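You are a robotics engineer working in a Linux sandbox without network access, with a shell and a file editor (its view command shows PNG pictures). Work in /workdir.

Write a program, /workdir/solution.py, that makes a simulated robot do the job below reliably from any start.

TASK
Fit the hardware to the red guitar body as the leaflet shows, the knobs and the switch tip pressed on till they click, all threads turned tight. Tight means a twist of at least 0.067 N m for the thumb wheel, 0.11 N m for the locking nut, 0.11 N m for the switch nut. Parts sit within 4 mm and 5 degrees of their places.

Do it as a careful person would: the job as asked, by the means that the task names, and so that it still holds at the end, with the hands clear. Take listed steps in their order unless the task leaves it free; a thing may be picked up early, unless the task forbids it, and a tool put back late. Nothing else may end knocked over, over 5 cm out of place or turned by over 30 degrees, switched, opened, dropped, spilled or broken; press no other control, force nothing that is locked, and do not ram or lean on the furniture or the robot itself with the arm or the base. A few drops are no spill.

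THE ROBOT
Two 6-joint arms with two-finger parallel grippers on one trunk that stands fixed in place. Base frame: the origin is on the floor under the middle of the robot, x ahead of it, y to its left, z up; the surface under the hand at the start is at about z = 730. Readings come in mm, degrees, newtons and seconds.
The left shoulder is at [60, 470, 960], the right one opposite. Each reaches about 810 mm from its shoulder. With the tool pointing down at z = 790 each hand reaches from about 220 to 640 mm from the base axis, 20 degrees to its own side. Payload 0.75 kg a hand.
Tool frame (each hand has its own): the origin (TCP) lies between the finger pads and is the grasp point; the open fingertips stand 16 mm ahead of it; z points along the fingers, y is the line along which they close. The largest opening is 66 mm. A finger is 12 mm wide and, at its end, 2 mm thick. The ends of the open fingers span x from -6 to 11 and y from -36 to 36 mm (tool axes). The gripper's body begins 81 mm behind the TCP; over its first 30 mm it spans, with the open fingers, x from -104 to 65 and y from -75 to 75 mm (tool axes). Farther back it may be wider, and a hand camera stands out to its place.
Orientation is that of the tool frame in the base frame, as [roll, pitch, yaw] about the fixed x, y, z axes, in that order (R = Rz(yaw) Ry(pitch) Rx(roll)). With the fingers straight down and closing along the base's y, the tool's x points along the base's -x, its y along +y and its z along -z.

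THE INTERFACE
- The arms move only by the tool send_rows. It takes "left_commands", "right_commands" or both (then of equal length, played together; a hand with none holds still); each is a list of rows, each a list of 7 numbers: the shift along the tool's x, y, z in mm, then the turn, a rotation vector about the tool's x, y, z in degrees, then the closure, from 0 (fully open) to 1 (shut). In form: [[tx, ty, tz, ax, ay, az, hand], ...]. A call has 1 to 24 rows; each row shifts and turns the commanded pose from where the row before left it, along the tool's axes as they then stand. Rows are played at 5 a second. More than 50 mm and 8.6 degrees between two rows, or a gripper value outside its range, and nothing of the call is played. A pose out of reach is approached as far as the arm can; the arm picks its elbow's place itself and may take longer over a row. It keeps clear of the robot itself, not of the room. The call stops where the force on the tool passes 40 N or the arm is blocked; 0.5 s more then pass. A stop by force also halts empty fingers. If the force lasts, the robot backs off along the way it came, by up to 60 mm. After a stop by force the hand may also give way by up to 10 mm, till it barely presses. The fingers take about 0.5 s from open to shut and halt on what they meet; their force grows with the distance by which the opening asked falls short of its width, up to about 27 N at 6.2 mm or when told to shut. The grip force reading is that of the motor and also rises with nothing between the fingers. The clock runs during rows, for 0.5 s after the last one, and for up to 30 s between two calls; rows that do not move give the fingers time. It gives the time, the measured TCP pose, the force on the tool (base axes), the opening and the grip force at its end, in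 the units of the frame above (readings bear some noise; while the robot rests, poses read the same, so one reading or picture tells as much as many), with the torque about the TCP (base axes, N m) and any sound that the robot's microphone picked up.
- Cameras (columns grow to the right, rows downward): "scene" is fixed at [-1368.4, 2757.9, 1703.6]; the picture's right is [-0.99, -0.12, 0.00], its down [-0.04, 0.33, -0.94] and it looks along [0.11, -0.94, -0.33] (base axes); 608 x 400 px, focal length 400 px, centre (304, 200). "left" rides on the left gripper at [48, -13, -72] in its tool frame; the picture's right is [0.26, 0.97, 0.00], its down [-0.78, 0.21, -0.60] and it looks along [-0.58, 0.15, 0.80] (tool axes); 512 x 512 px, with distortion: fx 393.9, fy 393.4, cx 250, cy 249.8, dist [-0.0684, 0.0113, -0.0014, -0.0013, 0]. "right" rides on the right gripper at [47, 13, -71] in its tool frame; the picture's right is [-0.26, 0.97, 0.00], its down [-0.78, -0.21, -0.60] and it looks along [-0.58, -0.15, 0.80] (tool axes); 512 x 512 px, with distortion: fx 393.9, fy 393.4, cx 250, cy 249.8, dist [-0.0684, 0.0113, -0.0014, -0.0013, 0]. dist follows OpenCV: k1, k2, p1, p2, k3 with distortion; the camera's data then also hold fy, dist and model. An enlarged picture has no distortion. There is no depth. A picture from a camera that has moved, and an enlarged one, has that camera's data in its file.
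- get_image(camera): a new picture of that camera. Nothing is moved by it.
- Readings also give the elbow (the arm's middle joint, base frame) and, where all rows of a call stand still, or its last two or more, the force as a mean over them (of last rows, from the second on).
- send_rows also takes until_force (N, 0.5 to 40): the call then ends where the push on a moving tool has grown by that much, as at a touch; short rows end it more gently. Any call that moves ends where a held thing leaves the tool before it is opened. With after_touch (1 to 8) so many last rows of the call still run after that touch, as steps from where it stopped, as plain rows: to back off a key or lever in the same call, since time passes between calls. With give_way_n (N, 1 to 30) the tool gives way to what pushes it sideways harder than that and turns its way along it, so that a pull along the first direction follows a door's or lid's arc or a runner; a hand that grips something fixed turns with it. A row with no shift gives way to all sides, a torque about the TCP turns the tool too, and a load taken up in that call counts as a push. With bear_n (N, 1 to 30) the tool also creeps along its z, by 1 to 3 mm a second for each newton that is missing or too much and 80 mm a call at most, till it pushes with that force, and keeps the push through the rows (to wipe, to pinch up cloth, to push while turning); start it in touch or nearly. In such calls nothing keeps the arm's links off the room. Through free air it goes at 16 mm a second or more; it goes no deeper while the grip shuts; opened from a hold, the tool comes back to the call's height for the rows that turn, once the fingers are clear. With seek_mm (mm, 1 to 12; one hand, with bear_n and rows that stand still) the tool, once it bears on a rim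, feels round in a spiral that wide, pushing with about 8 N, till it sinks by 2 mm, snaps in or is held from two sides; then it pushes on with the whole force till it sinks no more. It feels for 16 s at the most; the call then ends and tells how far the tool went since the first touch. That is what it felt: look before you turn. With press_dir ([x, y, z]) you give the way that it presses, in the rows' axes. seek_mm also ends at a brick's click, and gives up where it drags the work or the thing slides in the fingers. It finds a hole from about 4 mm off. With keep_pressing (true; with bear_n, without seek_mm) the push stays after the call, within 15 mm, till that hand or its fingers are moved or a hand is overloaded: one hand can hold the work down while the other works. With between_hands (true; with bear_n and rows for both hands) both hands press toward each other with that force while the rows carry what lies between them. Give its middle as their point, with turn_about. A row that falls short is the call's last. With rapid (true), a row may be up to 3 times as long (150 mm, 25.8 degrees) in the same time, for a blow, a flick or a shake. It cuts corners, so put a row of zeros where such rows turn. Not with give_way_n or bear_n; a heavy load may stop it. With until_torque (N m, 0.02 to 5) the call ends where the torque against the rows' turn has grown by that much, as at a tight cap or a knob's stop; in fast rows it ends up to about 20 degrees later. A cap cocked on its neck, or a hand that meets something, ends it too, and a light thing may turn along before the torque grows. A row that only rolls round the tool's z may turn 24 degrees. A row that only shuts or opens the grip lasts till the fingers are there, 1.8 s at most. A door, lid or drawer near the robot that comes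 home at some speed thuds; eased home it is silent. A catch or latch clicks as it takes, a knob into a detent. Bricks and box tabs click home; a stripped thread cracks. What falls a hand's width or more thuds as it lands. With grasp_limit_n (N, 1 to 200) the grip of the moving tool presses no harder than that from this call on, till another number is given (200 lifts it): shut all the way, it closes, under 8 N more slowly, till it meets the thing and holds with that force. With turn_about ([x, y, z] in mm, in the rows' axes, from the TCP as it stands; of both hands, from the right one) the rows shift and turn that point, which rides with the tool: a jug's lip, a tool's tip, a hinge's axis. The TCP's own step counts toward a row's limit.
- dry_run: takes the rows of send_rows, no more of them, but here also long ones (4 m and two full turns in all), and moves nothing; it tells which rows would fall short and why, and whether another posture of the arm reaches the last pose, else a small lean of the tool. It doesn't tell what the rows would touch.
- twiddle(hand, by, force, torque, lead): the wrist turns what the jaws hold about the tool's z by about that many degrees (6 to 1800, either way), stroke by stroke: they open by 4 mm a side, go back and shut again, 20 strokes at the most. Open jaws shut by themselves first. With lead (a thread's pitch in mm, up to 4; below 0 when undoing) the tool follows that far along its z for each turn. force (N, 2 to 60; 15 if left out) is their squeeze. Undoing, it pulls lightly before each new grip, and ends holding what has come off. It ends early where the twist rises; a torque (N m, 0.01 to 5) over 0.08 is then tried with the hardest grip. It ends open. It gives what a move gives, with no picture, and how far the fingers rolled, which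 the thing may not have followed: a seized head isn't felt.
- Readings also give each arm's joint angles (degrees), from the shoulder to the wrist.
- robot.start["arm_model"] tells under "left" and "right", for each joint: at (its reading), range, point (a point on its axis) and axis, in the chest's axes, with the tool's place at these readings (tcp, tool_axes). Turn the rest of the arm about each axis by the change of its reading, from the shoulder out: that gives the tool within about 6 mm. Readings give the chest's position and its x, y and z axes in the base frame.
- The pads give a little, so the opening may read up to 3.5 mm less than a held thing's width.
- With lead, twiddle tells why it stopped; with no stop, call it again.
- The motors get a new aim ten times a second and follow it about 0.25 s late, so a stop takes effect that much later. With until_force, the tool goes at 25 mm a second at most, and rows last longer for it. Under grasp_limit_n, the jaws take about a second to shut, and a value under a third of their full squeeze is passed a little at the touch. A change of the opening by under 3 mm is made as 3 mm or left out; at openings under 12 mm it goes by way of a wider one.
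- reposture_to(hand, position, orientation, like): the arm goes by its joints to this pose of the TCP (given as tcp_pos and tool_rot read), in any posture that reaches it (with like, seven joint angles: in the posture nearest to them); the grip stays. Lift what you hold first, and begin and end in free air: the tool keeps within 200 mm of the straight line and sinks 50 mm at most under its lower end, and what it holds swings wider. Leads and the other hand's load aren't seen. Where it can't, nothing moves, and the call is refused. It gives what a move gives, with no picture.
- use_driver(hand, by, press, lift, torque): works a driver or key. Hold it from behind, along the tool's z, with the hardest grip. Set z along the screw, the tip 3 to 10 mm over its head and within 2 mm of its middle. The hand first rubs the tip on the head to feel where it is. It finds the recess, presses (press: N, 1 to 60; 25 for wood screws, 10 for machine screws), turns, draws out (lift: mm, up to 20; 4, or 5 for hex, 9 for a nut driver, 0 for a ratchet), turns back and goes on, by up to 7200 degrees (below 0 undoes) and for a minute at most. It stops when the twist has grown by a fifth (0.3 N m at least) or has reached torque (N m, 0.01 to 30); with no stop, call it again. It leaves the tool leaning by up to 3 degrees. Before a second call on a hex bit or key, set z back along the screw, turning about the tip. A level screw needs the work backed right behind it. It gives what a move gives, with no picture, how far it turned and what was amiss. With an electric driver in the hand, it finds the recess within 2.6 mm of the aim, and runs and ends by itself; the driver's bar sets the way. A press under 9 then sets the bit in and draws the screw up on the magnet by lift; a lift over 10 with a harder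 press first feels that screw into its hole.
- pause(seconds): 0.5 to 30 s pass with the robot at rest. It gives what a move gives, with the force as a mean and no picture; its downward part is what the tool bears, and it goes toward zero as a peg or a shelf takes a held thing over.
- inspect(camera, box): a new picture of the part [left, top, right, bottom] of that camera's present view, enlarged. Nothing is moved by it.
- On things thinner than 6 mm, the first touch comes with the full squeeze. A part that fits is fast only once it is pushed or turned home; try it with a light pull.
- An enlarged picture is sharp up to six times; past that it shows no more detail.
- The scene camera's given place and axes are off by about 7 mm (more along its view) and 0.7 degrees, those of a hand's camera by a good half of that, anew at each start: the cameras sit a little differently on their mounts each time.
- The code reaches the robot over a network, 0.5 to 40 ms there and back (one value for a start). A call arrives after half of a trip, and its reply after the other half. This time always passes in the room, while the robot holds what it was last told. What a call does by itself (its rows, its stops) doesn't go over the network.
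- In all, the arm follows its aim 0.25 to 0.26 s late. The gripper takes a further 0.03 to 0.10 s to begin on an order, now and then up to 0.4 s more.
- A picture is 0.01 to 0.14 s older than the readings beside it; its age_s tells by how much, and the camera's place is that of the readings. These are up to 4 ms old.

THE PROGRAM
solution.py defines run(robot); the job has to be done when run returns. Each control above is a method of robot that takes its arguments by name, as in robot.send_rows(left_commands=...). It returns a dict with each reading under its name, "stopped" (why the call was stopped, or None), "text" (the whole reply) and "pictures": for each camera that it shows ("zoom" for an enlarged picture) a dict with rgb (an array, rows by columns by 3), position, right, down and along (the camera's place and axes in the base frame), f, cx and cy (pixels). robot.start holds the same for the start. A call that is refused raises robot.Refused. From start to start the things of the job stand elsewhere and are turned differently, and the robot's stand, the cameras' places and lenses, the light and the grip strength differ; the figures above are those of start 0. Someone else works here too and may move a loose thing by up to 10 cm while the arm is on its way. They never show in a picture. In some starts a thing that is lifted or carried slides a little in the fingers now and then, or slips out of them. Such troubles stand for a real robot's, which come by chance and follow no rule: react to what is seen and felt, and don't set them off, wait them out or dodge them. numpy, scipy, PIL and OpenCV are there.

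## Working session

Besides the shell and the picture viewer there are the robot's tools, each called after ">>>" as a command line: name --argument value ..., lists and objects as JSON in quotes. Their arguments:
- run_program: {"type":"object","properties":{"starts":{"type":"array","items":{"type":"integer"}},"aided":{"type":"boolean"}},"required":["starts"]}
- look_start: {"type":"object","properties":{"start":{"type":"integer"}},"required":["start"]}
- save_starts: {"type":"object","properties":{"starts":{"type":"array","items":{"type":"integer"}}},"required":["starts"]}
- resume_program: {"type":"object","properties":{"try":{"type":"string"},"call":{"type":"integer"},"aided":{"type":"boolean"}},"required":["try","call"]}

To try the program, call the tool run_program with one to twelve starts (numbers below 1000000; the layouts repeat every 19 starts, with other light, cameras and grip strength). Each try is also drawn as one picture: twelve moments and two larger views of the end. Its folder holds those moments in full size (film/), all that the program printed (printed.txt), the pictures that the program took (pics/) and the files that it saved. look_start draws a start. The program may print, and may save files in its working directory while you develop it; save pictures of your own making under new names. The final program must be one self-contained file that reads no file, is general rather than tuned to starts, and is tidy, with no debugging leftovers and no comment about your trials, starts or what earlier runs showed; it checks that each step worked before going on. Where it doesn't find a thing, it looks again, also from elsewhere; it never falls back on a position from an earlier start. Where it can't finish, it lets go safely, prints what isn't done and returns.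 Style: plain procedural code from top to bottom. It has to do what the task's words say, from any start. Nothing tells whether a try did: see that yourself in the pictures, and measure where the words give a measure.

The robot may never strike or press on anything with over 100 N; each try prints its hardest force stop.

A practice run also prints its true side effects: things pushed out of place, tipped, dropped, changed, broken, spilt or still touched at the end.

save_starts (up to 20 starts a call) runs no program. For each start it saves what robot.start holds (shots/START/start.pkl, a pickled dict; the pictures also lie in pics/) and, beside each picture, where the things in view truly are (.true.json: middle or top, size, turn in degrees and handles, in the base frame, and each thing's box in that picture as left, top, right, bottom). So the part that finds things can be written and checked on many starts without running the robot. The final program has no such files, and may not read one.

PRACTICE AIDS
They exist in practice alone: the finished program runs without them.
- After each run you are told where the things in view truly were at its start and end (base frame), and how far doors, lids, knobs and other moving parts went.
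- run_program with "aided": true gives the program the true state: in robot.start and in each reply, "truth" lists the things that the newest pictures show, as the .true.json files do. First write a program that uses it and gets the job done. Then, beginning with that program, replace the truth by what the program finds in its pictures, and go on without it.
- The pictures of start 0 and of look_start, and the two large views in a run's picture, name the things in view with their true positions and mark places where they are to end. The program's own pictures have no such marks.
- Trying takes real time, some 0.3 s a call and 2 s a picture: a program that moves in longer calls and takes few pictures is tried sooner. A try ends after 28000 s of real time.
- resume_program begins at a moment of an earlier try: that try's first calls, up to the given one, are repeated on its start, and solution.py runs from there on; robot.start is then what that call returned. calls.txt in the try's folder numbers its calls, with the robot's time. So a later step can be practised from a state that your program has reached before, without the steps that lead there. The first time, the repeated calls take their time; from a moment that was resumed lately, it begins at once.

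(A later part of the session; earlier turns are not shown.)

```bash
cd /workdir/dev; cat src/a_core.py src/b_models.py
```

```text
"""Fits the hardware to the red guitar body in the order of the leaflet.

Poses are 4 x 4 matrices in mm.  A thing's frame has its origin under its middle and x along
its length; the body's frame lies on its top, between the bridge posts, with y toward the tail.
"""
import cv2
import numpy as np
from scipy.optimize import least_squares
from scipy.spatial.transform import Rotation

inv = np.linalg.inv
norm = np.linalg.norm

HANDS = ("left", "right")
OTHER = {"left": "right", "right": "left"}
SHOULDER = {"left": np.array([60.0, 470.0]), "right": np.array([60.0, -470.0])}
FULL_OPENING = 66.0
FINGER_END = 15.6
BENCH_Z, BOARD_Z, BODY_Z = 730.0, 739.0, 778.0
WALL_Y = -650.0
GRIPPER_CORNERS = [(x, y, -96) for x in (-104, 65) for y in (-75, 75)]


# ------------------------------------------------------------------ poses

def spin(vector):
    return Rotation.from_rotvec(vector, degrees=True).as_matrix()


def frame(rotation, place):
    pose = np.eye(4)
    pose[:3, :3], pose[:3, 3] = rotation, place
    return pose


def level(x, y, z, yaw=0.0):
    return frame(spin([0, 0, yaw]), [x, y, z])


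def nudge(pose, step):
    """The pose after a turn (degrees) and a shift (mm) in its own axes."""
    return pose @ frame(spin(step[:3]), step[3:])


def difference(a, b):
    """The step that nudges a onto b."""
    d = inv(a) @ b
    return np.r_[Rotation.from_matrix(d[:3, :3]).as_rotvec(degrees=True), d[:3, 3]]


def shifted(pose, offset):
    return frame(pose[:3, :3], pose[:3, 3] + offset)


def raised(pose, height):
    return shifted(pose, [0, 0, height])


def apply(pose, points):
    return np.asarray(points, float) @ pose[:3, :3].T + pose[:3, 3]


def heading(pose):
    return np.degrees(np.arctan2(pose[1, 0], pose[0, 0]))


def levelled(pose, z):
    return level(*pose[:2, 3], z, heading(pose))


def unit(angle):
    return np.array([np.cos(np.radians(angle)), np.sin(np.radians(angle)), 0])


def wrap(angle, period=360.0):
    return (angle + period / 2) % period - period / 2


def pointing(point, yaw, lean=0.0, depth=0.0):
    """Tool pose with the spot `depth` ahead of the TCP at `point`.

    The fingers point down and lean toward `yaw`; the camera is on the other side.
    """
    rotation = spin([0, 0, yaw]) @ spin([0, -lean, 0]) @ np.diag([-1.0, 1.0, -1.0])
    return frame(rotation, np.asarray(point, float) - depth * rotation[:, 2])


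# ------------------------------------------------------------------ edge models
# A model is a table with one row for each edge point: place, tangent, outward direction and the
# colour by which the inside exceeds the outside (zero where any contrast will do).

ANY = np.zeros(3)
BRIGHT = np.array([1.0, 1.0, 1.0]) / 3
PALE = np.array([0.0, 0.5, 0.5])
RED = np.array([1.0, 0.0, 0.0])
BLUE = np.array([0.0, 0.0, 1.0])


def edge_rows(points, tangent, outward, colour):
    return np.hstack([np.broadcast_to(v, points.shape) for v in (points, tangent, outward, colour)])


def circle(x, y, z, radius, colour, count=24):
    a = (np.arange(count) + 0.5) * 2 * np.pi / count
    out = np.c_[np.cos(a), np.sin(a), 0 * a]
    return edge_rows([x, y, z] + radius * out, np.cross([0, 0, 1], out), out, colour)


def segment(a, b, outward, colour, count):
    a, b = np.asarray(a, float), np.asarray(b, float)
    t = (np.arange(count)[:, None] + 0.5) / count
    return edge_rows(a + t * (b - a), (b - a) / norm(b - a), np.asarray(outward, float), colour)


def polygon(corners, z, colour, pitch):
    """Edges of a level polygon whose corners run anticlockwise."""
    corners = np.c_[corners, np.full(len(corners), z)]
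    sides = np.roll(corners, -1, 0) - corners
    return np.vstack([segment(a, a + d, np.array([d[1], -d[0], 0]) / norm(d), colour,
                              max(2, int(norm(d) / pitch))) for a, d in zip(corners, sides)])


def rectangle(half_x, half_y, z, colour, pitch=3.0, y=0.0, corner=0.0):
    rows = polygon([[-half_x, y - half_y], [half_x, y - half_y], [half_x, y + half_y],
                    [-half_x, y + half_y]], z, colour, pitch)
    return rows[(np.abs(rows[:, 0]) < half_x - corner) | (np.abs(rows[:, 1] - y) < half_y - corner)
                | (corner == 0)]


def flanks(eye, x, y, radius, low, high, colour, count):
    """The two sides of an upright cylinder as the eye sees them."""
    toward = eye[:2] - [x, y]
    swing = np.arccos(min(radius / norm(toward), 1.0))
    rows = []
    for a in np.arctan2(toward[1], toward[0]) + np.array([-swing, swing]):
        out = np.array([np.cos(a), np.sin(a), 0])
        foot = [x, y, 0] + radius * out
        rows.append(segment(foot + [0, 0, low], foot + [0, 0, high], out, colour, count))
    return np.vstack(rows)


def clear_of(rows, eye, x, y, radius, low, high):
    """The rows that neither hide behind an upright cylinder nor stand in front of it."""
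    ray = rows[:, :3] - eye
    fall = np.minimum(ray[:, 2], -1e-6)
    start = eye[:2] - [x, y]
    t = -(ray[:, :2] @ start) / np.maximum((ray[:, :2] ** 2).sum(1), 1e-9)
    t = np.clip(t, (high - eye[2]) / fall, (low - eye[2]) / fall)
    return rows[norm(start + t[:, None] * ray[:, :2], axis=1) > radius]


def far_side(rows, eye, least=0.0):
    """The rows whose outside faces away from the eye."""
    away = rows[:, :2] - eye[:2]
    return rows[(rows[:, 6:8] * away).sum(1) > least * norm(away, axis=1)]


def moved(rows, pose):
    ways = (rows[:, 3:9].reshape(-1, 3) @ pose[:3, :3].T).reshape(-1, 6)
    return np.hstack([apply(pose, rows[:, :3]), ways, rows[:, 9:]])


def hollow(rows):
    """The same edges around a hole."""
    return rows * np.repeat([1, 1, -1, 1], 3)


def skyline(rows, eye, low):
    """The outline of an upright prism: its top edge behind, its lower edge in front."""
    rows = rows.copy()
    rows[(rows[:, 6:8] * (eye[:2] - rows[:, :2])).sum(1) > 0, 2] = low
    return rows


def turned_outline(eye, profile, colour):
    """The outline of a convex round thing, given as (radius, height) pairs."""
    points = np.vstack([circle(0, 0, z, radius, colour, 36)[:, :3] for radius, z in profile])
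    cast = (points[:, :2] - eye[:2]) / (eye[2] - points[:, 2:])
    ring = points[cv2.convexHull(np.float32(cast), returnPoints=False)[:, 0]]
    middle = points.mean(0)
    return np.vstack([segment(a, b, (a + b) / 2 - middle, colour, int(norm(b - a) / 1.5) + 1)
                      for a, b in zip(ring, np.roll(ring, -1, 0))])


# ------------------------------------------------------------------ finding models in pictures

def project(view, camera, points):
    """Pixels of the points for a camera pose given in the points' frame."""
    p = (points - camera[:3, 3]) @ camera[:3, :3]
    depth = np.maximum(p[..., 2], 1e-3)
    x, y = p[..., 0] / depth, p[..., 1] / depth
    k1, k2, p1, p2, k3 = view["dist"]
    r2 = np.minimum(x * x + y * y, 2.0)
    k = 1 + r2 * (k1 + r2 * (k2 + r2 * k3))
    u = x * k + 2 * p1 * x * y + p2 * (r2 + 2 * x * x)
    v = y * k + p1 * (r2 + 2 * y * y) + 2 * p2 * x * y
    return np.stack([view["cx"] + view["f"] * u, view["cy"] + view["fy"] * v], -1)


def in_sight(view, camera, points):
    p = (points - camera[:3, 3]) @ camera[:3, :3]
    pixels = project(view, camera, points)
    ok = (np.abs(p[..., :2]).max(-1) < p[..., 2]) & (pixels > 4).all(-1) & (pixels < 507).all(-1)
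    at = np.clip(pixels, 0, 511).astype(int)
    return ok & (view["mask"][at[..., 1], at[..., 0]] == 0)


def sample(image, pixels):
    pixels = np.clip(pixels, -1e4, 1e4).astype(np.float32)
    return cv2.remap(image, pixels[..., 0], pixels[..., 1], cv2.INTER_LINEAR,
                     borderMode=cv2.BORDER_REPLICATE)


def edge_normals(view, camera, rows):
    pixels = project(view, camera, rows[:, :3])
    along = project(view, camera, rows[:, :3] + 0.1 * rows[:, 3:6]) - pixels
    out = project(view, camera, rows[:, :3] + 0.1 * rows[:, 6:9]) - pixels
    normals = along[:, ::-1] * [1, -1] / (norm(along, axis=1)[:, None] + 1e-12)
    return pixels, normals * np.where((normals * out).sum(1) < 0, -1, 1)[:, None]


def nearest_edges(view, rows, pixels, normals, reach):
    """For each row the offset along its normal to the best edge, and whether there is one."""
    steps = np.arange(-reach - 1, reach + 1.01, 0.5)
    profile = sample(view["image"], pixels[:, None] + steps[None, :, None] * normals[:, None])
    fall = profile[:, :-2] - profile[:, 2:]
    colour = rows[:, None, 9:]
    fall = np.where(colour.any(-1), (fall * colour).sum(-1), np.sqrt((fall ** 2).mean(-1)))
    steps, middle = steps[2:-2], fall[:, 1:-1]
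    peaks = (middle >= fall[:, :-2]) & (middle > fall[:, 2:]) & (middle > 3.0)
    merit = np.where(peaks, middle * np.exp(-0.5 * (steps / reach) ** 2), 0)
    i, j = np.arange(len(rows)), merit.argmax(1)
    a, b, c = fall[i, j], fall[i, j + 1], fall[i, j + 2]
    offsets = steps[j] + 0.5 * np.clip(0.5 * (a - c) / np.minimum(a - 2 * b + c, -1e-6), -1, 1)
    return offsets, merit[i, j] > 0


def fit(view, model, guess, spread, reaches=(7, 5, 3, 2, 2)):
    """Moves a model onto the picture's edges; `spread` is how far off the guess may be.

    Gives the pose, its information matrix, the count of rows in sight and the share that match.
    """
    pose, prior = guess, np.diag(1 / np.asarray(spread, float) ** 2)
    for reach in reaches:
        camera = inv(pose) @ view["camera"]
        rows = model(camera[:3, 3])
        rows = rows[in_sight(view, camera, rows[:, :3])]
        if len(rows) < 6:
            return {"pose": guess, "information": np.zeros((6, 6)), "count": 0, "share": 0.0}
        pixels, normals = edge_normals(view, camera, rows)
        offsets, found = nearest_edges(view, rows, pixels, normals, reach)
        goals = pixels + offsets[:, None] * normals

        def misses(at):
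            return ((project(view, inv(at) @ view["camera"], rows[:, :3]) - goals) * normals).sum(1)

        for _ in range(3):
            miss = misses(pose)
            slope = np.array([misses(nudge(pose, 0.01 * e)) - miss for e in np.eye(6)]).T / 0.01
            weight = found / (1 + (miss / (0.3 * reach)) ** 2)
            information = (slope.T * weight) @ slope
            pull = slope.T @ (weight * miss) + prior @ difference(guess, pose)
            pose = nudge(pose, -np.linalg.solve(information + prior, pull))
    share = np.mean(found & (np.abs(misses(pose)) < 1.2))
    return {"pose": pose, "information": information, "count": len(rows), "share": share}


def scan(view, rows, around, reach, turns, cell, keep=1):
    """Slides and turns a flat model over the plane of `around`; gives the best (score, pose)s."""
    height = np.median(rows[:, 2])
    margin = int(norm(rows[:, :2], axis=1).max() / cell) + 2
    span = int(reach / cell)
    ticks = np.arange(-span - margin, span + margin + 0.6, 0.5) * cell - cell / 4
    grid = np.stack([*np.meshgrid(ticks, ticks, indexing="ij"), np.full([len(ticks)] * 2, height)], -1)
    camera = inv(around) @ view["camera"]
    blur = max(0.3, 0.3 * cell * view["f"] / norm(camera[:3, 3]))
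    top = sample(cv2.GaussianBlur(view["image"], (0, 0), blur), project(view, camera, grid))
    size = (len(ticks) // 2,) * 2
    top = cv2.GaussianBlur(cv2.resize(top, size, interpolation=cv2.INTER_AREA), (0, 0), 0.6)
    seen = cv2.resize(np.float32(in_sight(view, camera, grid)), size, interpolation=cv2.INTER_AREA)
    seen = cv2.erode(np.float32(seen > 0.99), np.ones((3, 3)))
    slope = [cv2.Sobel(top, -1, 0, 1) / 8, cv2.Sobel(top, -1, 1, 0) / 8]
    scale = seen / (np.sqrt((slope[0] ** 2 + slope[1] ** 2).mean(-1)) + 4)
    maps, best = {}, []
    for turn in turns:
        turned = spin([0, 0, turn])[:2, :2]
        cells = np.round(rows[:, :2] @ turned.T / cell).astype(int) + margin
        ways = np.round((np.degrees(np.arctan2(rows[:, 7], rows[:, 6])) + turn) / 15).astype(int) % 24
        score = np.zeros((2 * span + 1,) * 2, np.float32)
        for (i, j), way, colour in zip(cells, ways, rows[:, 9:]):
            key = (way, *colour)
            if key not in maps:
                a = np.radians(15 * way)
                fall = -(slope[0] * np.cos(a) + slope[1] * np.sin(a))
                across = np.sqrt(((slope[1] * np.cos(a) - slope[0] * np.sin(a)) ** 2).mean(-1))
                fall = fall @ colour if colour.any() else np.sqrt((fall ** 2).mean(-1))
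                maps[key] = np.float32((fall - 0.7 * across) * scale)
            score += maps[key][i:i + 2 * span + 1, j:j + 2 * span + 1]
        for _ in range(keep):
            i, j = np.unravel_index(score.argmax(), score.shape)
            best.append((score[i, j] / len(rows), (i - span) * cell, (j - span) * cell, turn))
            cv2.circle(score, (int(j), int(i)), int(8 / cell), -1e6, -1)
    chosen = []
    for found in sorted(best, reverse=True):
        if all(np.hypot(found[1] - c[1], found[2] - c[2]) > 8 for c in chosen):
            chosen.append(found)
    return [(score, around @ level(x, y, 0, turn)) for score, x, y, turn in chosen[:keep]]


# ------------------------------------------------------------------ the things of the job

POSTS = [(-37, 0), (37, 0)]
STUDS = [(-41, 46), (41, 46)]
POTS = [(-92, 12), (-128, 52), (-84, 88), (-116, 126)]
CAVITIES = [(0, -44), (0, -136)]
SWITCH = (-82, -111)
TAIL = (5, 118)
BOARD_HALF = (150, 110)
BODY_OUTLINE = np.array([
    (0, 176.7), (-24.9, 174.9), (-54.8, 171.6), (-79.6, 166.7), (-102, 159), (-124.8, 144.7),
    (-142.4, 124.6), (-153.6, 99.9), (-157.8, 75), (-156.6, 49.9), (-150.3, 24.5), (-137.6, -0.9),
    (-124.3, -25.9), (-114.2, -47.8), (-110.3, -67.5), (-114, -89.8), (-121.4, -114.6),
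    (-127.5, -139.9), (-130.1, -165), (-126.7, -190.2), (-118.4, -208.8), (-106.1, -217.8),
    (-95.8, -212.7), (-87.6, -195.2), (-76.3, -178.2), (-60, -166.9), (-45.5, -172.5),
    (-36.5, -189.8), (-35, -212), (-35, -232), (35, -232), (35, -218), (40.7, -201.7), (55, -192.2), (69.4, -196.8),
    (83.4, -218.2), (95.3, -240.7), (108.5, -248.4), (120.3, -240.5), (128.9, -219.9),
    (132.7, -190), (129.8, -160), (122.6, -130.1), (113.2, -100.1), (108.9, -75), (113, -50.3),
    (123.4, -25.2), (136, 0.5), (147.6, 25.5), (154, 50.1), (155.9, 75), (150.7, 99.6),
    (138.8, 123.3), (121.1, 141.6), (98.7, 157.4), (76.9, 166.2), (52.4, 172.8), (25, 175.9)])


def finger_edges(eye, opening):
    rows = []
    for side in (-1, 1):
        y = side * opening / 2
        if side * (y - eye[1]) > 3:
            front, back = np.array([8.3, y, 15.5]), np.array([-1.6, y, 15.6])
            inner = np.array([-19.6, y + side * 4.96, -34.4])
            corner, outer = front + [0, side * 1.6, 0], np.array([18.4, y + side * 23.5, -34.5])
            rows += [segment(back + 0.08 * (inner - back), inner, [-1, -side, 0], -BRIGHT, 20),
                     segment(0.9 * front + 0.1 * back, 0.1 * front + 0.9 * back, [0, -side, 1], -BRIGHT, 12),
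                     segment(corner + 0.05 * (outer - corner), corner + 0.7 * (outer - corner),
                             [1, 0, 1], -BRIGHT, 20)]
    return np.vstack(rows)


def finger_corners(opening, side):
    y = opening / 2
    corners = [(x, y + dy, z) for xs, dys, z in (((-1.6, 8.3), (0, 2), 15.6), ((-19.6, 18.4), (4.8, 24), -34),
                                                 ((-26, 27), (6.5, 45), -52)) for x in xs for dy in dys]
    return np.array(corners) * [1, side, 1]


def screw_edges(eye, x, y, flange, flange_z, radius, top):
    shank = np.vstack([flanks(eye, x, y, radius, flange_z, top, PALE, 10),
                       far_side(circle(x, y, top, radius, PALE, 16), eye, 0.2)])
    return np.vstack([clear_of(circle(x, y, flange_z, flange, PALE), eye, x, y, radius + 0.6, flange_z, top + 1),
                      clear_of(shank, eye, x, y, flange + 0.8, flange_z, flange_z)])


def pot_edges(eye, x, y):
    a = np.radians(60 * np.arange(6))
    nut = polygon(np.c_[x + 6.6 * np.cos(a), y + 6.6 * np.sin(a)], 2, PALE, 1.6)
    return np.vstack([clear_of(nut, eye, x, y, 3.6, 2, 16),
                      clear_of(circle(x, y, 14.9, 2.95, PALE, 16), eye, x, y, 6.9, 2, 2)])


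def switch_edges(eye, parts):
    """The switch with so many of its parts on."""
    x, y = SWITCH
    lever = circle(x, y, 26.1, 1.7, PALE, 12)
    if parts:
        washer = clear_of(circle(x, y, 2.3, 17.5, BLUE, 24), eye, x, y, 5.5, 10, 36)
        return np.vstack([washer, clear_of(lever, eye, x, y, 10.5, 0, 10)]) if parts < 3 else washer
    return np.vstack([clear_of(lever, eye, x, y, 6.3, 0, 10), flanks(eye, x, y, 6, 1, 7, PALE, 5),
                      clear_of(far_side(circle(x, y, 10.7, 5.15, PALE), eye), eye, x, y, 2.6, 10, 28)])


def body_outline():
    before, after, beyond = (np.roll(BODY_OUTLINE, by, 0) for by in (1, -1, -2))
    points = np.hstack([BODY_OUTLINE, (9 * (BODY_OUTLINE + after) - before - beyond) / 16]).reshape(-1, 2)
    points = np.c_[points, np.zeros(len(points))]
    along = np.roll(points, -1, 0) - np.roll(points, 1, 0)
    along /= norm(along, axis=1)[:, None]
    rows = edge_rows(points, along, np.cross(along, [0, 0, 1]), ANY)
    return rows[(np.abs(rows[:, 0]) > 40) | (rows[:, 1] > 0)]


def part_edges(part, pose, eye):
    return moved(KINDS[part["kind"]]["edges"](apply(inv(pose), eye)), pose)


def body_edges(eye):
    """The edges of the body as it now is, with the parts that have been fitted."""
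    fitted = [part for part in PARTS if part["fitted"]]
    taken = [part["spot"] for part in fitted]
    rows = [body_outline(), switch_edges(eye, taken.count(SWITCH))]
    rows += [rectangle(43, 20, 0, -RED, 4, y) for x, y in CAVITIES if (x, y) not in taken]
    rows += [screw_edges(eye, x, y, 5, 4.4, 2.5, 20) for x, y in POSTS if (x, y) not in taken]
    rows += [screw_edges(eye, x, y, 6.5, 3.4, 3, 23) for x, y in STUDS if (0, 46) not in taken]
    rows += [pot_edges(eye, x, y) for x, y in POTS if (x, y) not in taken]
    rows += [part_edges(part, raised(part["place"], KINDS[part["kind"]]["home"]), eye)
             for part in fitted if KINDS[part["kind"]].get("landmark")]
    return np.vstack(rows)


def wheel_edges(eye):
    rim = circle(0, 0, 5, 9.3, ANY, 36)
    return np.vstack([skyline(rim, eye, 0), far_side(hollow(rim), eye, 0.3), circle(0, 0, 5, 2.75, ANY, 12)])


def locking_nut_edges(eye):
    return circle(0, 0, 12, 8.55, ANY, 36)


def washer_edges(eye):
    return np.vstack([skyline(circle(0, 0, 2.3, 17.5, BLUE, 40), eye, 0.4), circle(0, 0, 2.3, 6.4, -BLUE, 16)])


def switch_nut_edges(eye):
    return np.vstack([circle(0, 0, 8.1, 9.65, ANY, 30), circle(0, 0, 8.1, 6.1, -BLUE, 20)])


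def knob_edges(eye):
    return np.vstack([turned_outline(eye, [(12.8, 0), (12.9, 12.5), (12, 15.6)], ANY),
                      circle(0, 0, 15.6, 12, ANY, 30)])


def tip_edges(eye):
    middle = np.array([0, 0, 14.7])
    facing = Rotation.align_vectors([middle - eye], [[0, 0, 1]])[0].as_matrix()
    ball = moved(circle(0, 0, 0, 5.5, ANY, 32), frame(facing, middle))
    foot = hollow(far_side(hollow(circle(0, 0, 0, 4.8, ANY, 36)), eye, 0.2))
    rows = np.vstack([ball[ball[:, 2] > 13.6], foot, flanks(eye, 0, 0, 4.8, 0, 7, ANY, 5)])
    rows[::2, 9:] = BLUE - RED
    return rows


def ring_edges(eye):
    return np.vstack([skyline(rectangle(47, 23.4, 7.2, BLUE, 3, corner=3), eye, 0.2),
                      skyline(hollow(rectangle(35.5, 19.6, 7.2, BLUE, 3, corner=2)), eye, 0.2)])


def pole_edges(colour):
    return np.vstack([circle(10.2 * (i - 2.5), y, 25, 2.45, colour, 8) for i in range(6) for y in (-9.6, 9.6)])


def open_pickup_edges(eye):
    return np.vstack([pole_edges(BRIGHT), far_side(rectangle(34.6, 19, 24.6, ANY, 3, corner=7), eye, -0.1)])


def covered_pickup_edges(eye):
    return np.vstack([pole_edges(-BRIGHT), rectangle(34.4, 18.7, 24.4, ANY, 3, corner=3)])


def bridge_edges(eye):
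    return np.vstack([circle(x, 0, 9, 3.1, ANY, 18) for x in (-37, 37)] + [rectangle(43.3, 6.5, 9, ANY)])


def tailpiece_edges(eye):
    return np.vstack([circle(x, 0, 11, 3.6, ANY, 18) for x in (-41, 41)] + [rectangle(51, 9.5, 11, ANY)])


def side_face_edges(half_length, half_width, height):
    """The model of a long part that lies on its side; its ends count most."""
    rows = rectangle(half_length, half_width, height, ANY, 1.5)
    rows = rows[(np.abs(rows[:, 0]) > 31) | (np.arange(len(rows)) % 5 == 0)]
    return lambda eye: rows


def tipped_pickup_edges(eye):
    return np.vstack([segment([-27, 11.2 * side, 37.6], [27, 11.2 * side, 37.6], [0, side, 0], ANY, 14) for side in (-1, 1)]
                     + [segment([33.8 * end, -9.5, 35], [33.8 * end, 9.5, 35], [end, 0, 0], ANY, 9) for end in (-1, 1)])


def upturned_pickup_edges(eye):
    box, strip = rectangle(34.5, 18.8, 22.5, ANY, 3, corner=3), rectangle(42, 6.1, 24.5, ANY, 1.5)
    return np.vstack([box[np.abs(box[:, 1]) > 8], strip[np.abs(strip[:, 0]) > 35.5]])


def board_edges(eye):
    return np.vstack([rectangle(*BOARD_HALF, 0, ANY, 6)] + [part_edges(part, level(*part["slot"]), eye)
                                                           for part in PARTS if part["slot"]])


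# size: length, width and height.  grip: how far the fingertips stay over the part's underside.
# Heights of the underside over the body: entry, where it may first touch; rest, where a light push
# takes it; home, where it ends.  beyond: how far past its rest it is pushed.  room: how far the
# fingers may open round it.  landmark: once fitted it helps to find the body.  play: how far off
# the middle of its place it may come to lie.  fallen: the other ways in which it may lie after a
# fall; tilt, how far it has to be tilted from there to roll onto its next side.
# Threads: twist, what makes it tight; run, its degrees from rest to home; squeeze, the grip to turn it;
# turning, the fingertips' height where they have to clear a neighbour.
WHEEL = {"edges": wheel_edges, "size": (19, 19, 5), "grip": -2.0, "entry": 21, "rest": 8, "home": 5.4,
         "twist": 0.067, "run": 1080, "squeeze": 22, "strokes": 1}
PICKUP = {"size": (84, 38, 25), "grip": 16.5, "entry": 0, "rest": -14, "home": -14, "landmark": True, "play": 2,
          "fallen": ("upturned pickup", "tipped pickup")}
KNOB = {"edges": knob_edges, "size": (26, 26, 16), "grip": 4.0, "entry": 16, "rest": 4.3, "home": 3,
        "clicks": True, "landmark": True}
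FALLEN = {"rest": 0, "home": 0, "tilt": 45}
KINDS = {
    "thumb wheel": WHEEL,
    "bridge": {"edges": bridge_edges, "size": (87, 13, 12), "grip": 1.8, "landmark": True, "play": 0.4,
               "entry": 21, "rest": 10, "home": 10, "fallen": ("tipped bridge",)},
    "tailpiece": {"edges": tailpiece_edges, "size": (102, 19, 15), "grip": 2.0, "landmark": True, "play": 0.4,
                  "entry": 24, "rest": 3.5, "home": 3.5, "fallen": ("tipped tailpiece",)},
    "tipped bridge": {**FALLEN, "edges": side_face_edges(43.3, 4.5, 13), "size": (87, 12, 13), "grip": 5.5},
    "tipped tailpiece": {**FALLEN, "edges": side_face_edges(51, 5.5, 19), "size": (102, 15, 19), "grip": 8.5},
    "tipped pickup": {**FALLEN, "edges": tipped_pickup_edges, "size": (84, 24, 38), "grip": 22},
    "upturned pickup": {**FALLEN, "edges": upturned_pickup_edges, "size": (84, 38, 25), "grip": 12, "tilt": 64},
    "locking nut": {"edges": locking_nut_edges, "size": (17, 17, 13.5), "grip": 2.5, "turning": 6, "landmark": True,
                    "entry": 24, "rest": 20.3, "home": 15, "twist": 0.11, "run": 2160, "squeeze": 200, "strokes": 4},
    "open-coil pickup": {**PICKUP, "edges": open_pickup_edges},
    "covered pickup": {**PICKUP, "edges": covered_pickup_edges},
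    "switch washer": {"edges": washer_edges, "size": (35, 35, 2.3), "grip": -2.0,
                      "entry": 11, "rest": 3, "home": 0, "beyond": 0},
    "pickup ring": {"edges": ring_edges, "size": (94, 47, 7), "window": (71, 39), "grip": 1.5,
                    "entry": 11, "rest": 0, "home": 0, "room": 4, "beyond": 0.5},
    "switch nut": {"edges": switch_nut_edges, "size": (20, 20, 8), "grip": 1.5, "landmark": True,
                   "entry": 11.5, "rest": 8.5, "home": 2, "twist": 0.11, "run": 2160, "squeeze": 26, "strokes": 3},
    "volume knob": {**KNOB, "gold": True},
    "tone knob": {**KNOB, "gold": False},
    "switch tip": {"edges": tip_edges, "size": (11, 11, 20), "grip": 7.0, "swivel": 8,
                   "entry": 29, "rest": 21.5, "home": 15.5, "clicks": True},
}

# In the leaflet's order: kind, its spot on the body, its slot on the parts board (None: on the bench).
STEPS = [
    ("thumb wheel", POSTS[1], (-60, 84, 8)), ("thumb wheel", POSTS[0], (-60, 28, 8)),
    ("bridge", (0, 0), None), ("tailpiece", (0, 46), None),
    ("locking nut", STUDS[1], (-60, -28, 0)), ("locking nut", STUDS[0], (-60, -84, 0)),
    ("open-coil pickup", CAVITIES[0], None), ("covered pickup", CAVITIES[1], None),
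    ("switch washer", SWITCH, (0, 70, 8)),
    ("pickup ring", CAVITIES[0], (90, 50, 7)), ("pickup ring", CAVITIES[1], (90, -50, 7)),
    ("switch nut", SWITCH, (0, 0, 8)),
    ("volume knob", POTS[0], (-120, 84, 0)), ("volume knob", POTS[1], (-120, -28, 0)),
    ("tone knob", POTS[2], (-120, 28, 0)), ("tone knob", POTS[3], (-120, -84, 0)),
    ("switch tip", SWITCH, (0, -65, 0)),
]

PARTS = []
ARMS = {}
WORLD = {}
```

```bash
cd /workdir/dev; cat src/c_arm.py src/d_find.py src/e_body.py
```

```text
# ------------------------------------------------------------------ arm model

# How far the readings may be off (degrees): five joint zeros, three sags, and the tool's own axes.
ERROR_SPREAD = np.array([0.6, 0.8, 0.8, 0.6, 0.8, 0.5, 0.5, 0.5, 0.3, 0.3, 4.0])
STIFFNESS = np.array([5.0, 5, 5, 2, 2, 2])  # of the joints, in N m per degree


def chain(hand, joints):
    """Tool pose, Jacobian (base axes, per degree) and axis points for six joint angles."""
    model = ARMS[hand]["model"]
    pose, axes, points = frame(np.eye(3), WORLD["chest"]), [], []
    for i, angle in zip((0, 1, 3, 4, 5, 6), joints):
        axis, point = np.array(model["axis"][i]) / norm(model["axis"][i]), np.array(model["point"][i])
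        axes.append(pose[:3, :3] @ axis)
        points.append(apply(pose, point))
        turn = spin(axis * (angle - model["at"][i]))
        pose = pose @ frame(turn, point - turn @ point)
    pose = pose @ frame(np.array(model["tool_axes"]).T, model["tcp"])
    axes, points = np.array(axes), np.array(points)
    return pose, np.hstack([axes, np.radians(np.cross(axes, pose[:3, 3] - points))]).T, points


def read_joints(hand):
    return np.array(WORLD["reply"][hand + "_joint angles"])[[0, 1, 3, 4, 5, 6]]


def read_pose(hand):
    reply = WORLD["reply"]
    rotation = Rotation.from_euler("xyz", reply[hand + "_tool_rot"], degrees=True).as_matrix()
    return frame(rotation, reply[hand + "_tcp_pos"])


def joints_for(hand, pose, near=None):
    joints = read_joints(hand) if near is None else near
    for _ in range(16):
        at, jacobian, _ = chain(hand, joints)
        miss = (difference(at, pose).reshape(2, 3) @ at[:3, :3].T).ravel()
        step = np.linalg.solve(jacobian.T @ jacobian + 0.01 * np.eye(6), jacobian.T @ miss)
        joints = joints + step * min(1, 20 / (np.abs(step).max() + 1e-9))
        if np.abs(step).max() < 0.005:
            break
    return joints


def error_basis(hand, joints):
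    """What each of the arm's first eight errors does to the tool, in the tool's axes."""
    pose, jacobian, points = chain(hand, joints)
    jacobian = np.kron(np.eye(2), pose[:3, :3].T) @ jacobian
    out = norm(np.vstack([points, pose[:3, 3]])[:, :2] - SHOULDER[hand], axis=1)
    levers = [(out[4] - out[1]) / 500, (out[4] - out[2]) / 300, (out[6] - out[4]) / 200]
    return np.hstack([jacobian[:, :5], jacobian[:, [1, 2, 4]] * levers])


def correction(basis, errors):
    return nudge(np.eye(4), basis @ errors[:8]) @ frame(spin(errors[8:]), np.zeros(3))


def tool_pose(hand):
    """Where the tool truly is, as far as the pictures have shown."""
    return read_pose(hand) @ correction(error_basis(hand, read_joints(hand)), ARMS[hand]["errors"])


def as_read(hand, pose):
    """The reading at which the tool truly stands at the pose."""
    read, joints = pose, None
    for _ in range(3):
        joints = joints_for(hand, read, joints)
        read = pose @ inv(correction(error_basis(hand, joints), ARMS[hand]["errors"]))
    return read


def stretch(hand, pose):
    """Distance from the shoulder to the wrist; the arm is straight at 606."""
    return norm(apply(pose, [0, 0, -200]) - [*SHOULDER[hand], 960])


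def within_reach(hand, pose, most=592.0):
    while stretch(hand, pose) > most:
        inward = SHOULDER[hand] - apply(pose, [0, 0, -200])[:2]
        pose = shifted(pose, [*(2 * inward / norm(inward)), 0])
    return pose


def past_wall(pose):
    """How far the gripper would come nearer to the wall on the right than it may."""
    return max(0, WALL_Y - apply(pose, GRIPPER_CORNERS)[:, 1].min())


def outward(hand, point):
    """The yaw that points from the shoulder to the point."""
    d = np.asarray(point)[:2] - SHOULDER[hand]
    return np.degrees(np.arctan2(d[1], d[0]))


def facing(hand, point):
    """The yaw for an upright tool: outward, but near the robot straight ahead, where the gripper is slimmest."""
    return outward(hand, point) * np.interp(point[0], [245, 280], [0, 1])


# ------------------------------------------------------------------ moving

def gripping(hand, part):
    return -3.5 < WORLD["reply"][hand + "_opening"] - KINDS[part["kind"]]["size"][1] < 1.5


def send(**arguments):
    """Sends rows and takes note of clicks and of parts that have left the fingers."""
    reply = WORLD["reply"] = WORLD["robot"].send_rows(**arguments)
    WORLD["clicks"] += any(sound in str(reply.get("heard")) for sound in ("snap", "click"))
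    for hand, arm in ARMS.items():
        if arm["holds"] and not gripping(hand, arm["holds"]):
            arm["holds"]["pose"] = tool_pose(hand) @ arm["holds"]["in_tool"]
            arm["holds"] = None
    return reply


def forget_aim(hand):
    """After a stop the robot's command is the pose that it has come to."""
    ARMS[hand].update(aim=read_pose(hand), lag=np.zeros(6))


def line(start, end, step=40.0, turn=7.5):
    d = difference(start, end)
    count = max(1, int(np.ceil(max(norm(d[3:]) / step, norm(d[:3]) / turn))))
    return [nudge(start, d * i / count) for i in range(1, count + 1)]


def play(paths, **options):
    """Sends paths of equal length, one for each hand; tells whether they ran to their end."""
    for first in range(0, len(next(iter(paths.values()))), 24):
        commands = {}
        for hand, path in paths.items():
            arm, rows = ARMS[hand], []
            for pose in path[first:first + 24]:
                d = difference(arm["aim"], pose).round(6)
                rows.append([*map(float, d[3:]), *map(float, d[:3]), float(1 - arm["opening"] / FULL_OPENING)])
                arm["aim"] = pose
            commands[hand + "_commands"] = rows
        reply = send(**commands, **options)
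        if reply["stopped"] or any("out of reach" in key for key in reply):
            for hand in paths:
                forget_aim(hand)
            return False
    return True


def friction(hand, pose):
    """By how many degrees each joint's friction holds it back."""
    out = norm(pose[:2, 3] - SHOULDER[hand])
    return np.array([0.12, np.interp(out, [300, 480], [0.55, 0.78]), 0.35, 0.08, 0.18, 0.05])


def glide(hand, poses, step=40.0, free=True, **options):
    """Takes the tool in straight lines through true poses, with each joint's aim leading by its friction.

    Tells whether it came through without being held up.  A move through free air also teaches
    the steady part of the joints' lag.
    """
    arm, path = ARMS[hand], [read_pose(hand)]
    for pose in poses:
        path += line(path[-1], as_read(hand, pose), step)
    joints = joints_for(hand, path[0])
    way = np.clip((joints_for(hand, arm["aim"]) - joints - arm["lag"]) / friction(hand, path[0]), -1, 1)
    aims = [arm["aim"]]
    for pose in path[1:]:
        before, joints = joints, joints_for(hand, pose, joints)
        way = np.clip(way + (joints - before) / 0.02, -1, 1)
        lead = arm["lag"] + way * friction(hand, pose)
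        for at in ([before, joints] if len(aims) == 1 else [joints]):
            aims += line(aims[-1], chain(hand, at + lead)[0], 49, 8.4)
    done = play({hand: aims[1:] + aims[-1:]}, **options) and WORLD["reply"][hand + "_wrist_force"][2] < 9
    if done and free:
        gain = np.interp(norm((path[-1] - read_pose(hand))[:3, 3]), [1.2, 3], [0.3, 1])
        arm["lag"] = arm["lag"] + gain * (joints - joints_for(hand, read_pose(hand)))
        if norm((arm["aim"] - read_pose(hand))[:3, 3]) > 32:
            forget_aim(hand)
            return False
    return done


def set_opening(hand, opening, **options):
    ARMS[hand]["opening"] = float(np.clip(opening, 0, FULL_OPENING))
    play({hand: [ARMS[hand]["aim"]]}, **options)


def lower(hand, pose, before=(), rise=24.0, **options):
    """Comes down on a pose, always in the same way, so that the joints' friction acts alike.

    With the wrist at the shoulder's height the elbow would stand still, so there it comes in at a slant.
    """
    yaw = outward(hand, pose[:3, 3])
    slant = np.interp(apply(pose, [0, 0, -200])[2], [970, 1030], [0.3, 0]) * unit(yaw) + [0, 0, 1]
    top = shifted(pose, rise * slant + 4 * unit(yaw + 90))
    way = [top, *(shifted(pose, share * rise * slant) for share in (0.65, 0.35, 0.15, 0.04))]
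    return glide(hand, [*before, *(within_reach(hand, p, 601) for p in way), pose], **options)


def settle(hand, pose, tolerance, strokes=8):
    """Repeats the down stroke until the tool rests on the pose; asks for less as it goes."""
    for stroke in range(strokes):
        if not lower(hand, pose):
            return False
        miss = difference(pose, tool_pose(hand))
        allowed = tolerance * (1 + 0.15 * stroke)
        if norm(miss[3:5]) < allowed and abs(miss[5]) < 0.6 + allowed and norm(miss[:3]) < 1.5:
            return True
    return False


def travel(hand, pose, height=865.0):
    """Goes up, across and down to a pose."""
    here = tool_pose(hand)
    way = []
    if norm(here[:2, 3] - pose[:2, 3]) > 30 or norm(difference(here, pose)[:3]) > 10:
        way = [within_reach(hand, raised(p, max(0, height - p[2, 3])), 598) for p in (here, raised(pose, 24))]
    return lower(hand, pose, way)


def rise(hand, height):
    """Lifts the tool straight up, gently at first."""
    here = tool_pose(hand)
    heights = [h for h in (1.5, 4, 8, 14, 22) if h < height] + [height]
    return glide(hand, [within_reach(hand, raised(here, h), 602) for h in heights], 20, free=height > 10)


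def ease(hand, share=1.0):
    """Takes that share of the load off the joints where they stand."""
    arm = ARMS[hand]
    load = joints_for(hand, arm["aim"]) - joints_for(hand, read_pose(hand)) - arm["lag"]
    return play({hand: line(arm["aim"], chain(hand, joints_for(hand, arm["aim"]) - share * load)[0])})


def roll(hand, angle, rate=23.0, **options):
    """Turns the tool about its own z and nothing else."""
    count = int(np.ceil(abs(angle) / rate)) or 1
    aim = ARMS[hand]["aim"]
    return play({hand: [aim @ level(0, 0, 0, angle * i / count) for i in range(1, count + 1)]}, **options)


def park(hand):
    pose = pointing([290, 330 if hand == "left" else -350, 930], 0)
    if norm((tool_pose(hand) - pose)[:3, 3]) > 40:
        travel(hand, pose)


# ------------------------------------------------------------------ looking

def cover(view, points):
    """Masks out the convex thing with these corners."""
    ahead = (points - view["camera"][:3, 3]) @ view["camera"][:3, 2] > 3
    if ahead.any():
        hull = cv2.convexHull(np.int32(np.clip(project(view, view["camera"], points[ahead]), -5000, 5000)))
        cv2.fillConvexPoly(view["mask"], hull, 1)
        cv2.polylines(view["mask"], [hull], True, 1, 6)


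def look(hand, fingers_too=False):
    arm = ARMS[hand]
    picture = WORLD["robot"].get_image(camera=hand)["pictures"][hand]
    view = {key: picture[key] for key in ("f", "fy", "cx", "cy", "dist")}
    view.update(hand=hand, read=read_pose(hand), basis=error_basis(hand, read_joints(hand)),
                tool=tool_pose(hand), opening=WORLD["reply"][hand + "_opening"],
                image=cv2.GaussianBlur(np.float32(picture["rgb"]), (0, 0), 0.8),
                mask=np.zeros((512, 512), np.uint8))
    view["camera"] = view["tool"] @ arm["mount"]
    if not fingers_too:
        for side in (-1, 1):
            cover(view, apply(view["tool"], finger_corners(view["opening"], side)))
    return view


def find_fingers(view):
    """The pose of the true camera mount's error, from the fingers' edges."""
    mount = ARMS[view["hand"]]["mount"]
    rows = moved(finger_edges(mount[:3, 3], view["opening"]), inv(mount))
    view = {**view, "camera": np.eye(4)}
    normals = edge_normals(view, np.eye(4), rows)[1]
    light = np.log(view["image"].max(-1) + 15)
    shifts = np.mgrid[-12:13, -12:13, -27:28:3].reshape(3, -1).T
    pixels = project(view, np.eye(4), rows[:, :3] + shifts[:, None])
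    score = sum(np.clip(sample(light, pixels + gap * normals) - sample(light, pixels - gap * normals), 0, 0.7)
                for gap in (3, 6)).mean(1)
    guess = frame(np.eye(3), shifts[score.argmax()])
    return fit(view, lambda eye: rows, guess, [0.3, 0.3, 0.3, 20, 20, 20], (9, 6, 4, 3, 2, 2))


def calibrate_camera(hand):
    """Finds where the camera sits on the hand; tells whether the fingers were seen well."""
    information, pull, good = np.diag([11.0, 11, 11, 0.01, 0.01, 0.01]), np.zeros(6), 0
    for x, y in ((290, 330 if hand == "left" else 450), (260, 540), (380, 400)):
        travel(hand, pointing([x, np.copysign(y, SHOULDER[hand][1]), 940], 0))
        for opening in (34, 48, 66):
            set_opening(hand, opening)
            found = find_fingers(look(hand, fingers_too=True))
            if found["share"] > 0.7:
                information = information + found["information"]
                pull += (found["information"] + np.diag([11.0, 11, 11, 0, 0, 0])) @ difference(np.eye(4), found["pose"])
                good += 1
        if good >= 2:
            ARMS[hand]["mount"] = ARMS[hand]["mount"] @ inv(nudge(np.eye(4), np.linalg.solve(information, pull)))
            return True
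    return False


def calibrate_arms():
    """Fits the arms' errors and the big things' poses to all that has been seen of them."""
    sightings, stands = WORLD["sightings"], WORLD["stands"]
    count = len(ERROR_SPREAD)

    def unpack(x):
        errors = dict(zip(HANDS, x[:2 * count].reshape(2, count)))
        return errors, [nudge(s["pose"], d) for s, d in zip(stands, x[2 * count:].reshape(-1, 6))]

    def misses(x):
        errors, poses = unpack(x)
        out = [errors[hand] / ERROR_SPREAD for hand in HANDS]
        for stand, pose in zip(stands, poses):
            out.append([*(pose[:2, 2] / np.radians(stand["tilt"])), (pose[2, 3] - stand["z"]) / (5 * stand["tilt"])])
        for s in sightings:
            seen = s["read"] @ correction(s["basis"], errors[s["hand"]]) @ s["in_tool"]
            out.append(s["weight"] @ difference(seen, poses[s["stand"]]))
        return np.concatenate(out)

    start = np.r_[ARMS["left"]["errors"], ARMS["right"]["errors"], np.zeros(6 * len(stands))]
    errors, poses = unpack(least_squares(misses, start, loss="soft_l1", f_scale=2, max_nfev=8).x)
    for hand in HANDS:
        ARMS[hand]["errors"] = errors[hand]
    for stand, pose in zip(stands, poses):
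        stand["pose"] = pose


def stand_of(thing):
    return thing["pose"] if thing["stand"] is None else WORLD["stands"][thing["stand"]]["pose"]


def note_sighting(view, name, found, doubt):
    """Files a good view of the body or the board; a thing that has moved beyond doubt begins a new stand."""
    thing = WORLD[name]
    earlier = sum(sighting["hand"] == view["hand"] for sighting in WORLD["sightings"])
    if thing["stand"] is None or norm(difference(thing["pose"], found["pose"])[2:5] * [2, 1, 1]) > max(80 / 2 ** earlier, doubt):
        thing["stand"] = len(WORLD["stands"])
        WORLD["stands"].append({"pose": found["pose"], "z": thing["z"], "tilt": thing["tilt"]})
    scatter = inv(found["information"] + 1e-4 * np.eye(6)) + np.diag([0.05] * 3 + [0.25] * 3) ** 2
    WORLD["sightings"].append({"hand": view["hand"], "read": view["read"], "basis": view["basis"],
                               "in_tool": inv(view["tool"]) @ found["pose"], "stand": thing["stand"],
                               "weight": np.linalg.cholesky(inv(scatter)).T})
    other = WORLD["board" if name == "body" else "body"]
    before = stand_of(other)
    calibrate_arms()
    thing["pose"], other["pose"] = stand_of(thing), stand_of(other) @ inv(before) @ other["pose"]


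def viewpoint(hand, point, distance, yaw, lean=0.0):
    """A tool pose from which the point lies between the open fingers in the picture."""
    camera, ray = np.array([47, 0, -71]), np.array([-0.42, 0, 0.91])
    pose = pointing(point, yaw, lean) @ frame(np.eye(3), -camera - distance * ray)
    return within_reach(hand, shifted(pose, [0, past_wall(pose), 0]), 585)


# ------------------------------------------------------------------ finding the body and the board

# Hand, the spot on the thing that it looks at, distance, yaw and lean.
SURVEY = {
    "board": [("right", (0, 0), 320, 0, 0), ("right", (-50, 0), 260, 0, 0), ("right", (-70, 30), 200, 60, 0),
              ("right", (-60, -30), 200, -50, 0), ("right", (40, 0), 220, 0, 15)],
    "body": [("right", (-20, -70), 280, 40, 0), ("right", (-20, -90), 210, 85, 0), ("right", (-20, -80), 210, 10, 10),
             ("left", (-40, 20), 300, -30, 0), ("left", (-60, 50), 220, 10, 0), ("left", (-60, 30), 220, -80, 0),
             ("left", (-20, 10), 200, -45, 20)],
    "body near": [("right", (0, 0), 190, 30, 0), ("right", (-70, 40), 190, 75, 0), ("right", (-40, -90), 190, 45, 0),
                  ("left", (-30, 40), 210, -70, 0), ("left", (-30, 30), 230, -25, 10)],
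}


def sight(view, name, reach, swing, doubt=12):
    """Searches a view for the body or the board, and files what it finds; tells whether it did."""
    thing, best = WORLD[name], None
    around = levelled(thing["pose"], thing["z"])
    rows = thing["edges"](apply(inv(around), view["camera"][:3, 3]))
    for layer in [rows[rows[:, 2] < 5]] if name == "body" else [rows[rows[:, 2] > 8][::2], rows[rows[:, 2] == 0]]:
        for _, guess in scan(view, layer, around, reach, range(-swing, swing + 1, 3), 2.5, 3) if len(layer) else ():
            found = fit(view, thing["edges"], guess, [1.5, 1.5, 4, 10, 10, 6], (12, 9, 7, 5, 4, 3, 2, 2))
            if found["count"] > min(90, 0.6 * len(rows)) and found["share"] > (best["share"] if best else 0.62):
                best = found
    if best:
        note_sighting(view, name, best, doubt)
    return best is not None


def survey(name, round_name):
    """Looks at the body or the board from several sides, which also shows the arms' errors."""
    seen = []
    for hand, spot, distance, yaw, lean in SURVEY[round_name]:
        if name == "body":
            park(OTHER[hand])
        travel(hand, viewpoint(hand, apply(WORLD[name]["pose"], [*spot, 0]), distance, yaw, lean))
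        view = look(hand)
        if (seen and sight(view, name, 50, 9)) or sight(view, name, 150, 36):
            seen.append(hand)
    return all(seen.count(hand) >= 2 for hand, *_ in SURVEY[round_name])


def find_again(hand, name):
    """Finds the body or the board anew, as it may have been moved; tells whether it was seen."""
    thing = WORLD[name]
    park(OTHER[hand])
    ARMS[hand]["opening"] = FULL_OPENING
    for spot, distance, swing in (((-30, -10), 280, 0), ((-40, 30), 320, 35), ((-20, -40), 320, -35)):
        point = apply(thing["pose"], [*spot, 0])
        travel(hand, viewpoint(hand, point, distance, outward(hand, point) + swing, 10))
        if sight(look(hand), name, 140, 36, 4):
            return True
    return False


def refit(view, name):
    """Moves the body or the board to where a close view shows it; False if the view speaks against it."""
    thing, view, fits = WORLD[name], behind_held(view), []
    guess = nudge(stand_of(thing), difference(stand_of(thing), thing["pose"]) * [0, 0, 1, 1, 1, 0])
    for x, y in ((0, 0), (5, 0), (-5, 0), (0, 5), (0, -5), (10, 0), (-10, 0), (0, 10), (0, -10)):
        fits.append(fit(view, thing["edges"], guess @ level(x, y, 0), [0.3, 0.3, 0.7, 4, 4, 1.5], (14, 10, 7, 5, 4, 3, 2, 2)))
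        if fits[0]["share"] > 0.78 or fits[0]["count"] < 40:
            break
    found = max(fits, key=lambda found: found["share"] + 0.04 * (found is fits[0]))
    if found["count"] >= max(12, 6 * norm((found["pose"] - guess)[:2, 3])) and found["share"] > 0.55:
        thing["pose"] = found["pose"]
        return True
    return found["count"] < 12


# ------------------------------------------------------------------ drawing the body within reach

STATION, STATION_HEADING = np.array([360.0, -52.0, BODY_Z]), 10.0
NEAREST_X = 195.0  # the robot's front beam ends at 175
FRICTION_CENTRE, FRICTION_RADIUS = np.array([0, -20, 0]), 110.0

# Where the shut fingers can catch the body, how far they dip under that edge, and its radius:
# the bridge cavity's wall and its corner, a post and a stud.
CATCHES = [((-43, -35, 0), 9.5, 0), ((-39, -60, 0), 9.5, 0), ((-37, 0, 20), 13, 2.5), ((-41, 46, 23), 16, 3)]


def hook(hand, edge, dip, yaw):
    """The pose and lean with which the shut fingers pull at an edge, leaning no more than the reach asks."""
    for lean in range(-8, 46):
        tip = edge + dip * (np.tan(np.radians(lean + 11)) * unit(yaw) - [0, 0, 1])
        pose = pointing(tip, yaw, lean, FINGER_END) @ level(-8.3, 0, 0)
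        if stretch(hand, pose) < 585:
            break
    return pose, lean


def pull_body(hand, catch, goal):
    """Hooks the fingers behind an edge of the body and slides it toward the goal.

    The arm gives way under the body's friction, sideways most of all, so the aim leads the tool.
    Its sag is not made up for: it keeps the fingertips down behind the edge.
    """
    body, arm, (edge, dip, radius) = WORLD["body"], ARMS[hand], catch
    start, end = (apply(levelled(pose, body["pose"][2, 3]), edge) for pose in (body["pose"], goal))
    way = (end - start) / norm(end - start)
    yaw = np.clip(np.degrees(np.arctan2(-way[1], -way[0])), 8, 80) if way[0] < 0.7 else 180
    start, end = start + radius * unit(yaw), end + radius * unit(yaw)
    entry, last = hook(hand, start + 8 * unit(yaw), dip, yaw)[0], hook(hand, end, dip, yaw)[0]
    park(OTHER[hand])
    arm["opening"] = 0
    travel(hand, raised(entry, 45))
    settle(hand, raised(entry, dip + 6), 1.5)
    lower(hand, entry, rise=dip + 6)
    count, lead = max(int(norm(end - start) / 20) + 1, 3), np.zeros(3)
    for i in range(count + 6):
        pose, lean = hook(hand, start + (end - start) * min(i / count, 1), dip, yaw)
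        side = unit(outward(hand, pose[:3, 3]) + 90)
        give = 2e-4 * norm(pose[:2, 3] - SHOULDER[hand]) ** 2 * (way @ side) * side
        give[2] = -0.45 * (lean + 8)
        ahead = (lead + give) * min(1, 62 / norm(lead + give)) * (i > 0)
        done = play({hand: line(arm["aim"], as_read(hand, shifted(pose, ahead)), 7)})
        if not done or (last - tool_pose(hand))[:3, 3] @ way < 4:
            break
        lead += 0.5 * (pose - tool_pose(hand))[:3, 3] * (i > 0)
    body["pose"], body["stand"] = shifted(goal, (tool_pose(hand) - last)[:3, 3]), None
    clear = shifted(read_pose(hand), 8 * unit(yaw) + [0, 0, 4])
    play({hand: line(arm["aim"], clear, 20) + line(clear, within_reach(hand, raised(clear, 80), 600), 20)})


def room_left(pose):
    """How much nearer to the robot the body may come from this pose."""
    return apply(pose, body_outline()[:, :3])[:, 0].min() - NEAREST_X


def after_pull(catch, way):
    """Where a pull at the catch is likely to leave the body, held clear of the robot."""
    pose = levelled(WORLD["body"]["pose"], BODY_Z)
    lever = pose[:3, :3] @ (catch[0] - FRICTION_CENTRE)
    pose = shifted(pose, way) @ level(0, 0, 0, np.degrees(np.cross(lever, way)[2] / FRICTION_RADIUS ** 2))
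    return shifted(pose, [max(0, -room_left(pose)), 0, 0])


def draw_body_near():
    """Slides the body to where the right hand stands upright over every thread; tells whether it is there.

    The first pull keeps to the middle, so that the long horn stays clear of the parts board.
    The later ones are short, each at the catch that best steers the body.
    """
    body = WORLD["body"]
    body["tilt"] = 1.5
    for attempt in range(12):
        farthest = max(stretch("right", pointing(apply(body["pose"], [*spot, 30]), 0)) for spot in STUDS + POTS)
        if farthest < min(582 + 2 * attempt, 594):
            return True
        way = (STATION - body["pose"][:3, 3]) * [1, 1, 0]
        if way[0] < -150:
            catch, goal = CATCHES[0], level(455, 0, BODY_Z)
        else:
            way = np.minimum(way, [0, -8, 0]) / np.ceil(norm(way) / 55)
            square_on = -way @ unit(heading(body["pose"])) > 0.93 * norm(way)
            catch, goal = min(((catch, after_pull(catch, way)) for catch in CATCHES[not square_on:]),
                              key=lambda plan: abs(heading(plan[1]) - STATION_HEADING))
        pull_body("right", catch, goal)
        if not find_again("right", "body"):
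            break
    return False


def keep_body_clear():
    """Pushes the body back by the bridge cavity's far wall if it has crept up to the robot."""
    for _ in range(3):
        pose = WORLD["body"]["pose"]
        if room_left(pose) > -12:
            return
        pull_body("right", ((43, -35, 0), 9.5, 0), shifted(pose, [4 - room_left(pose), 0, 0]))
        find_again("right", "body")
```

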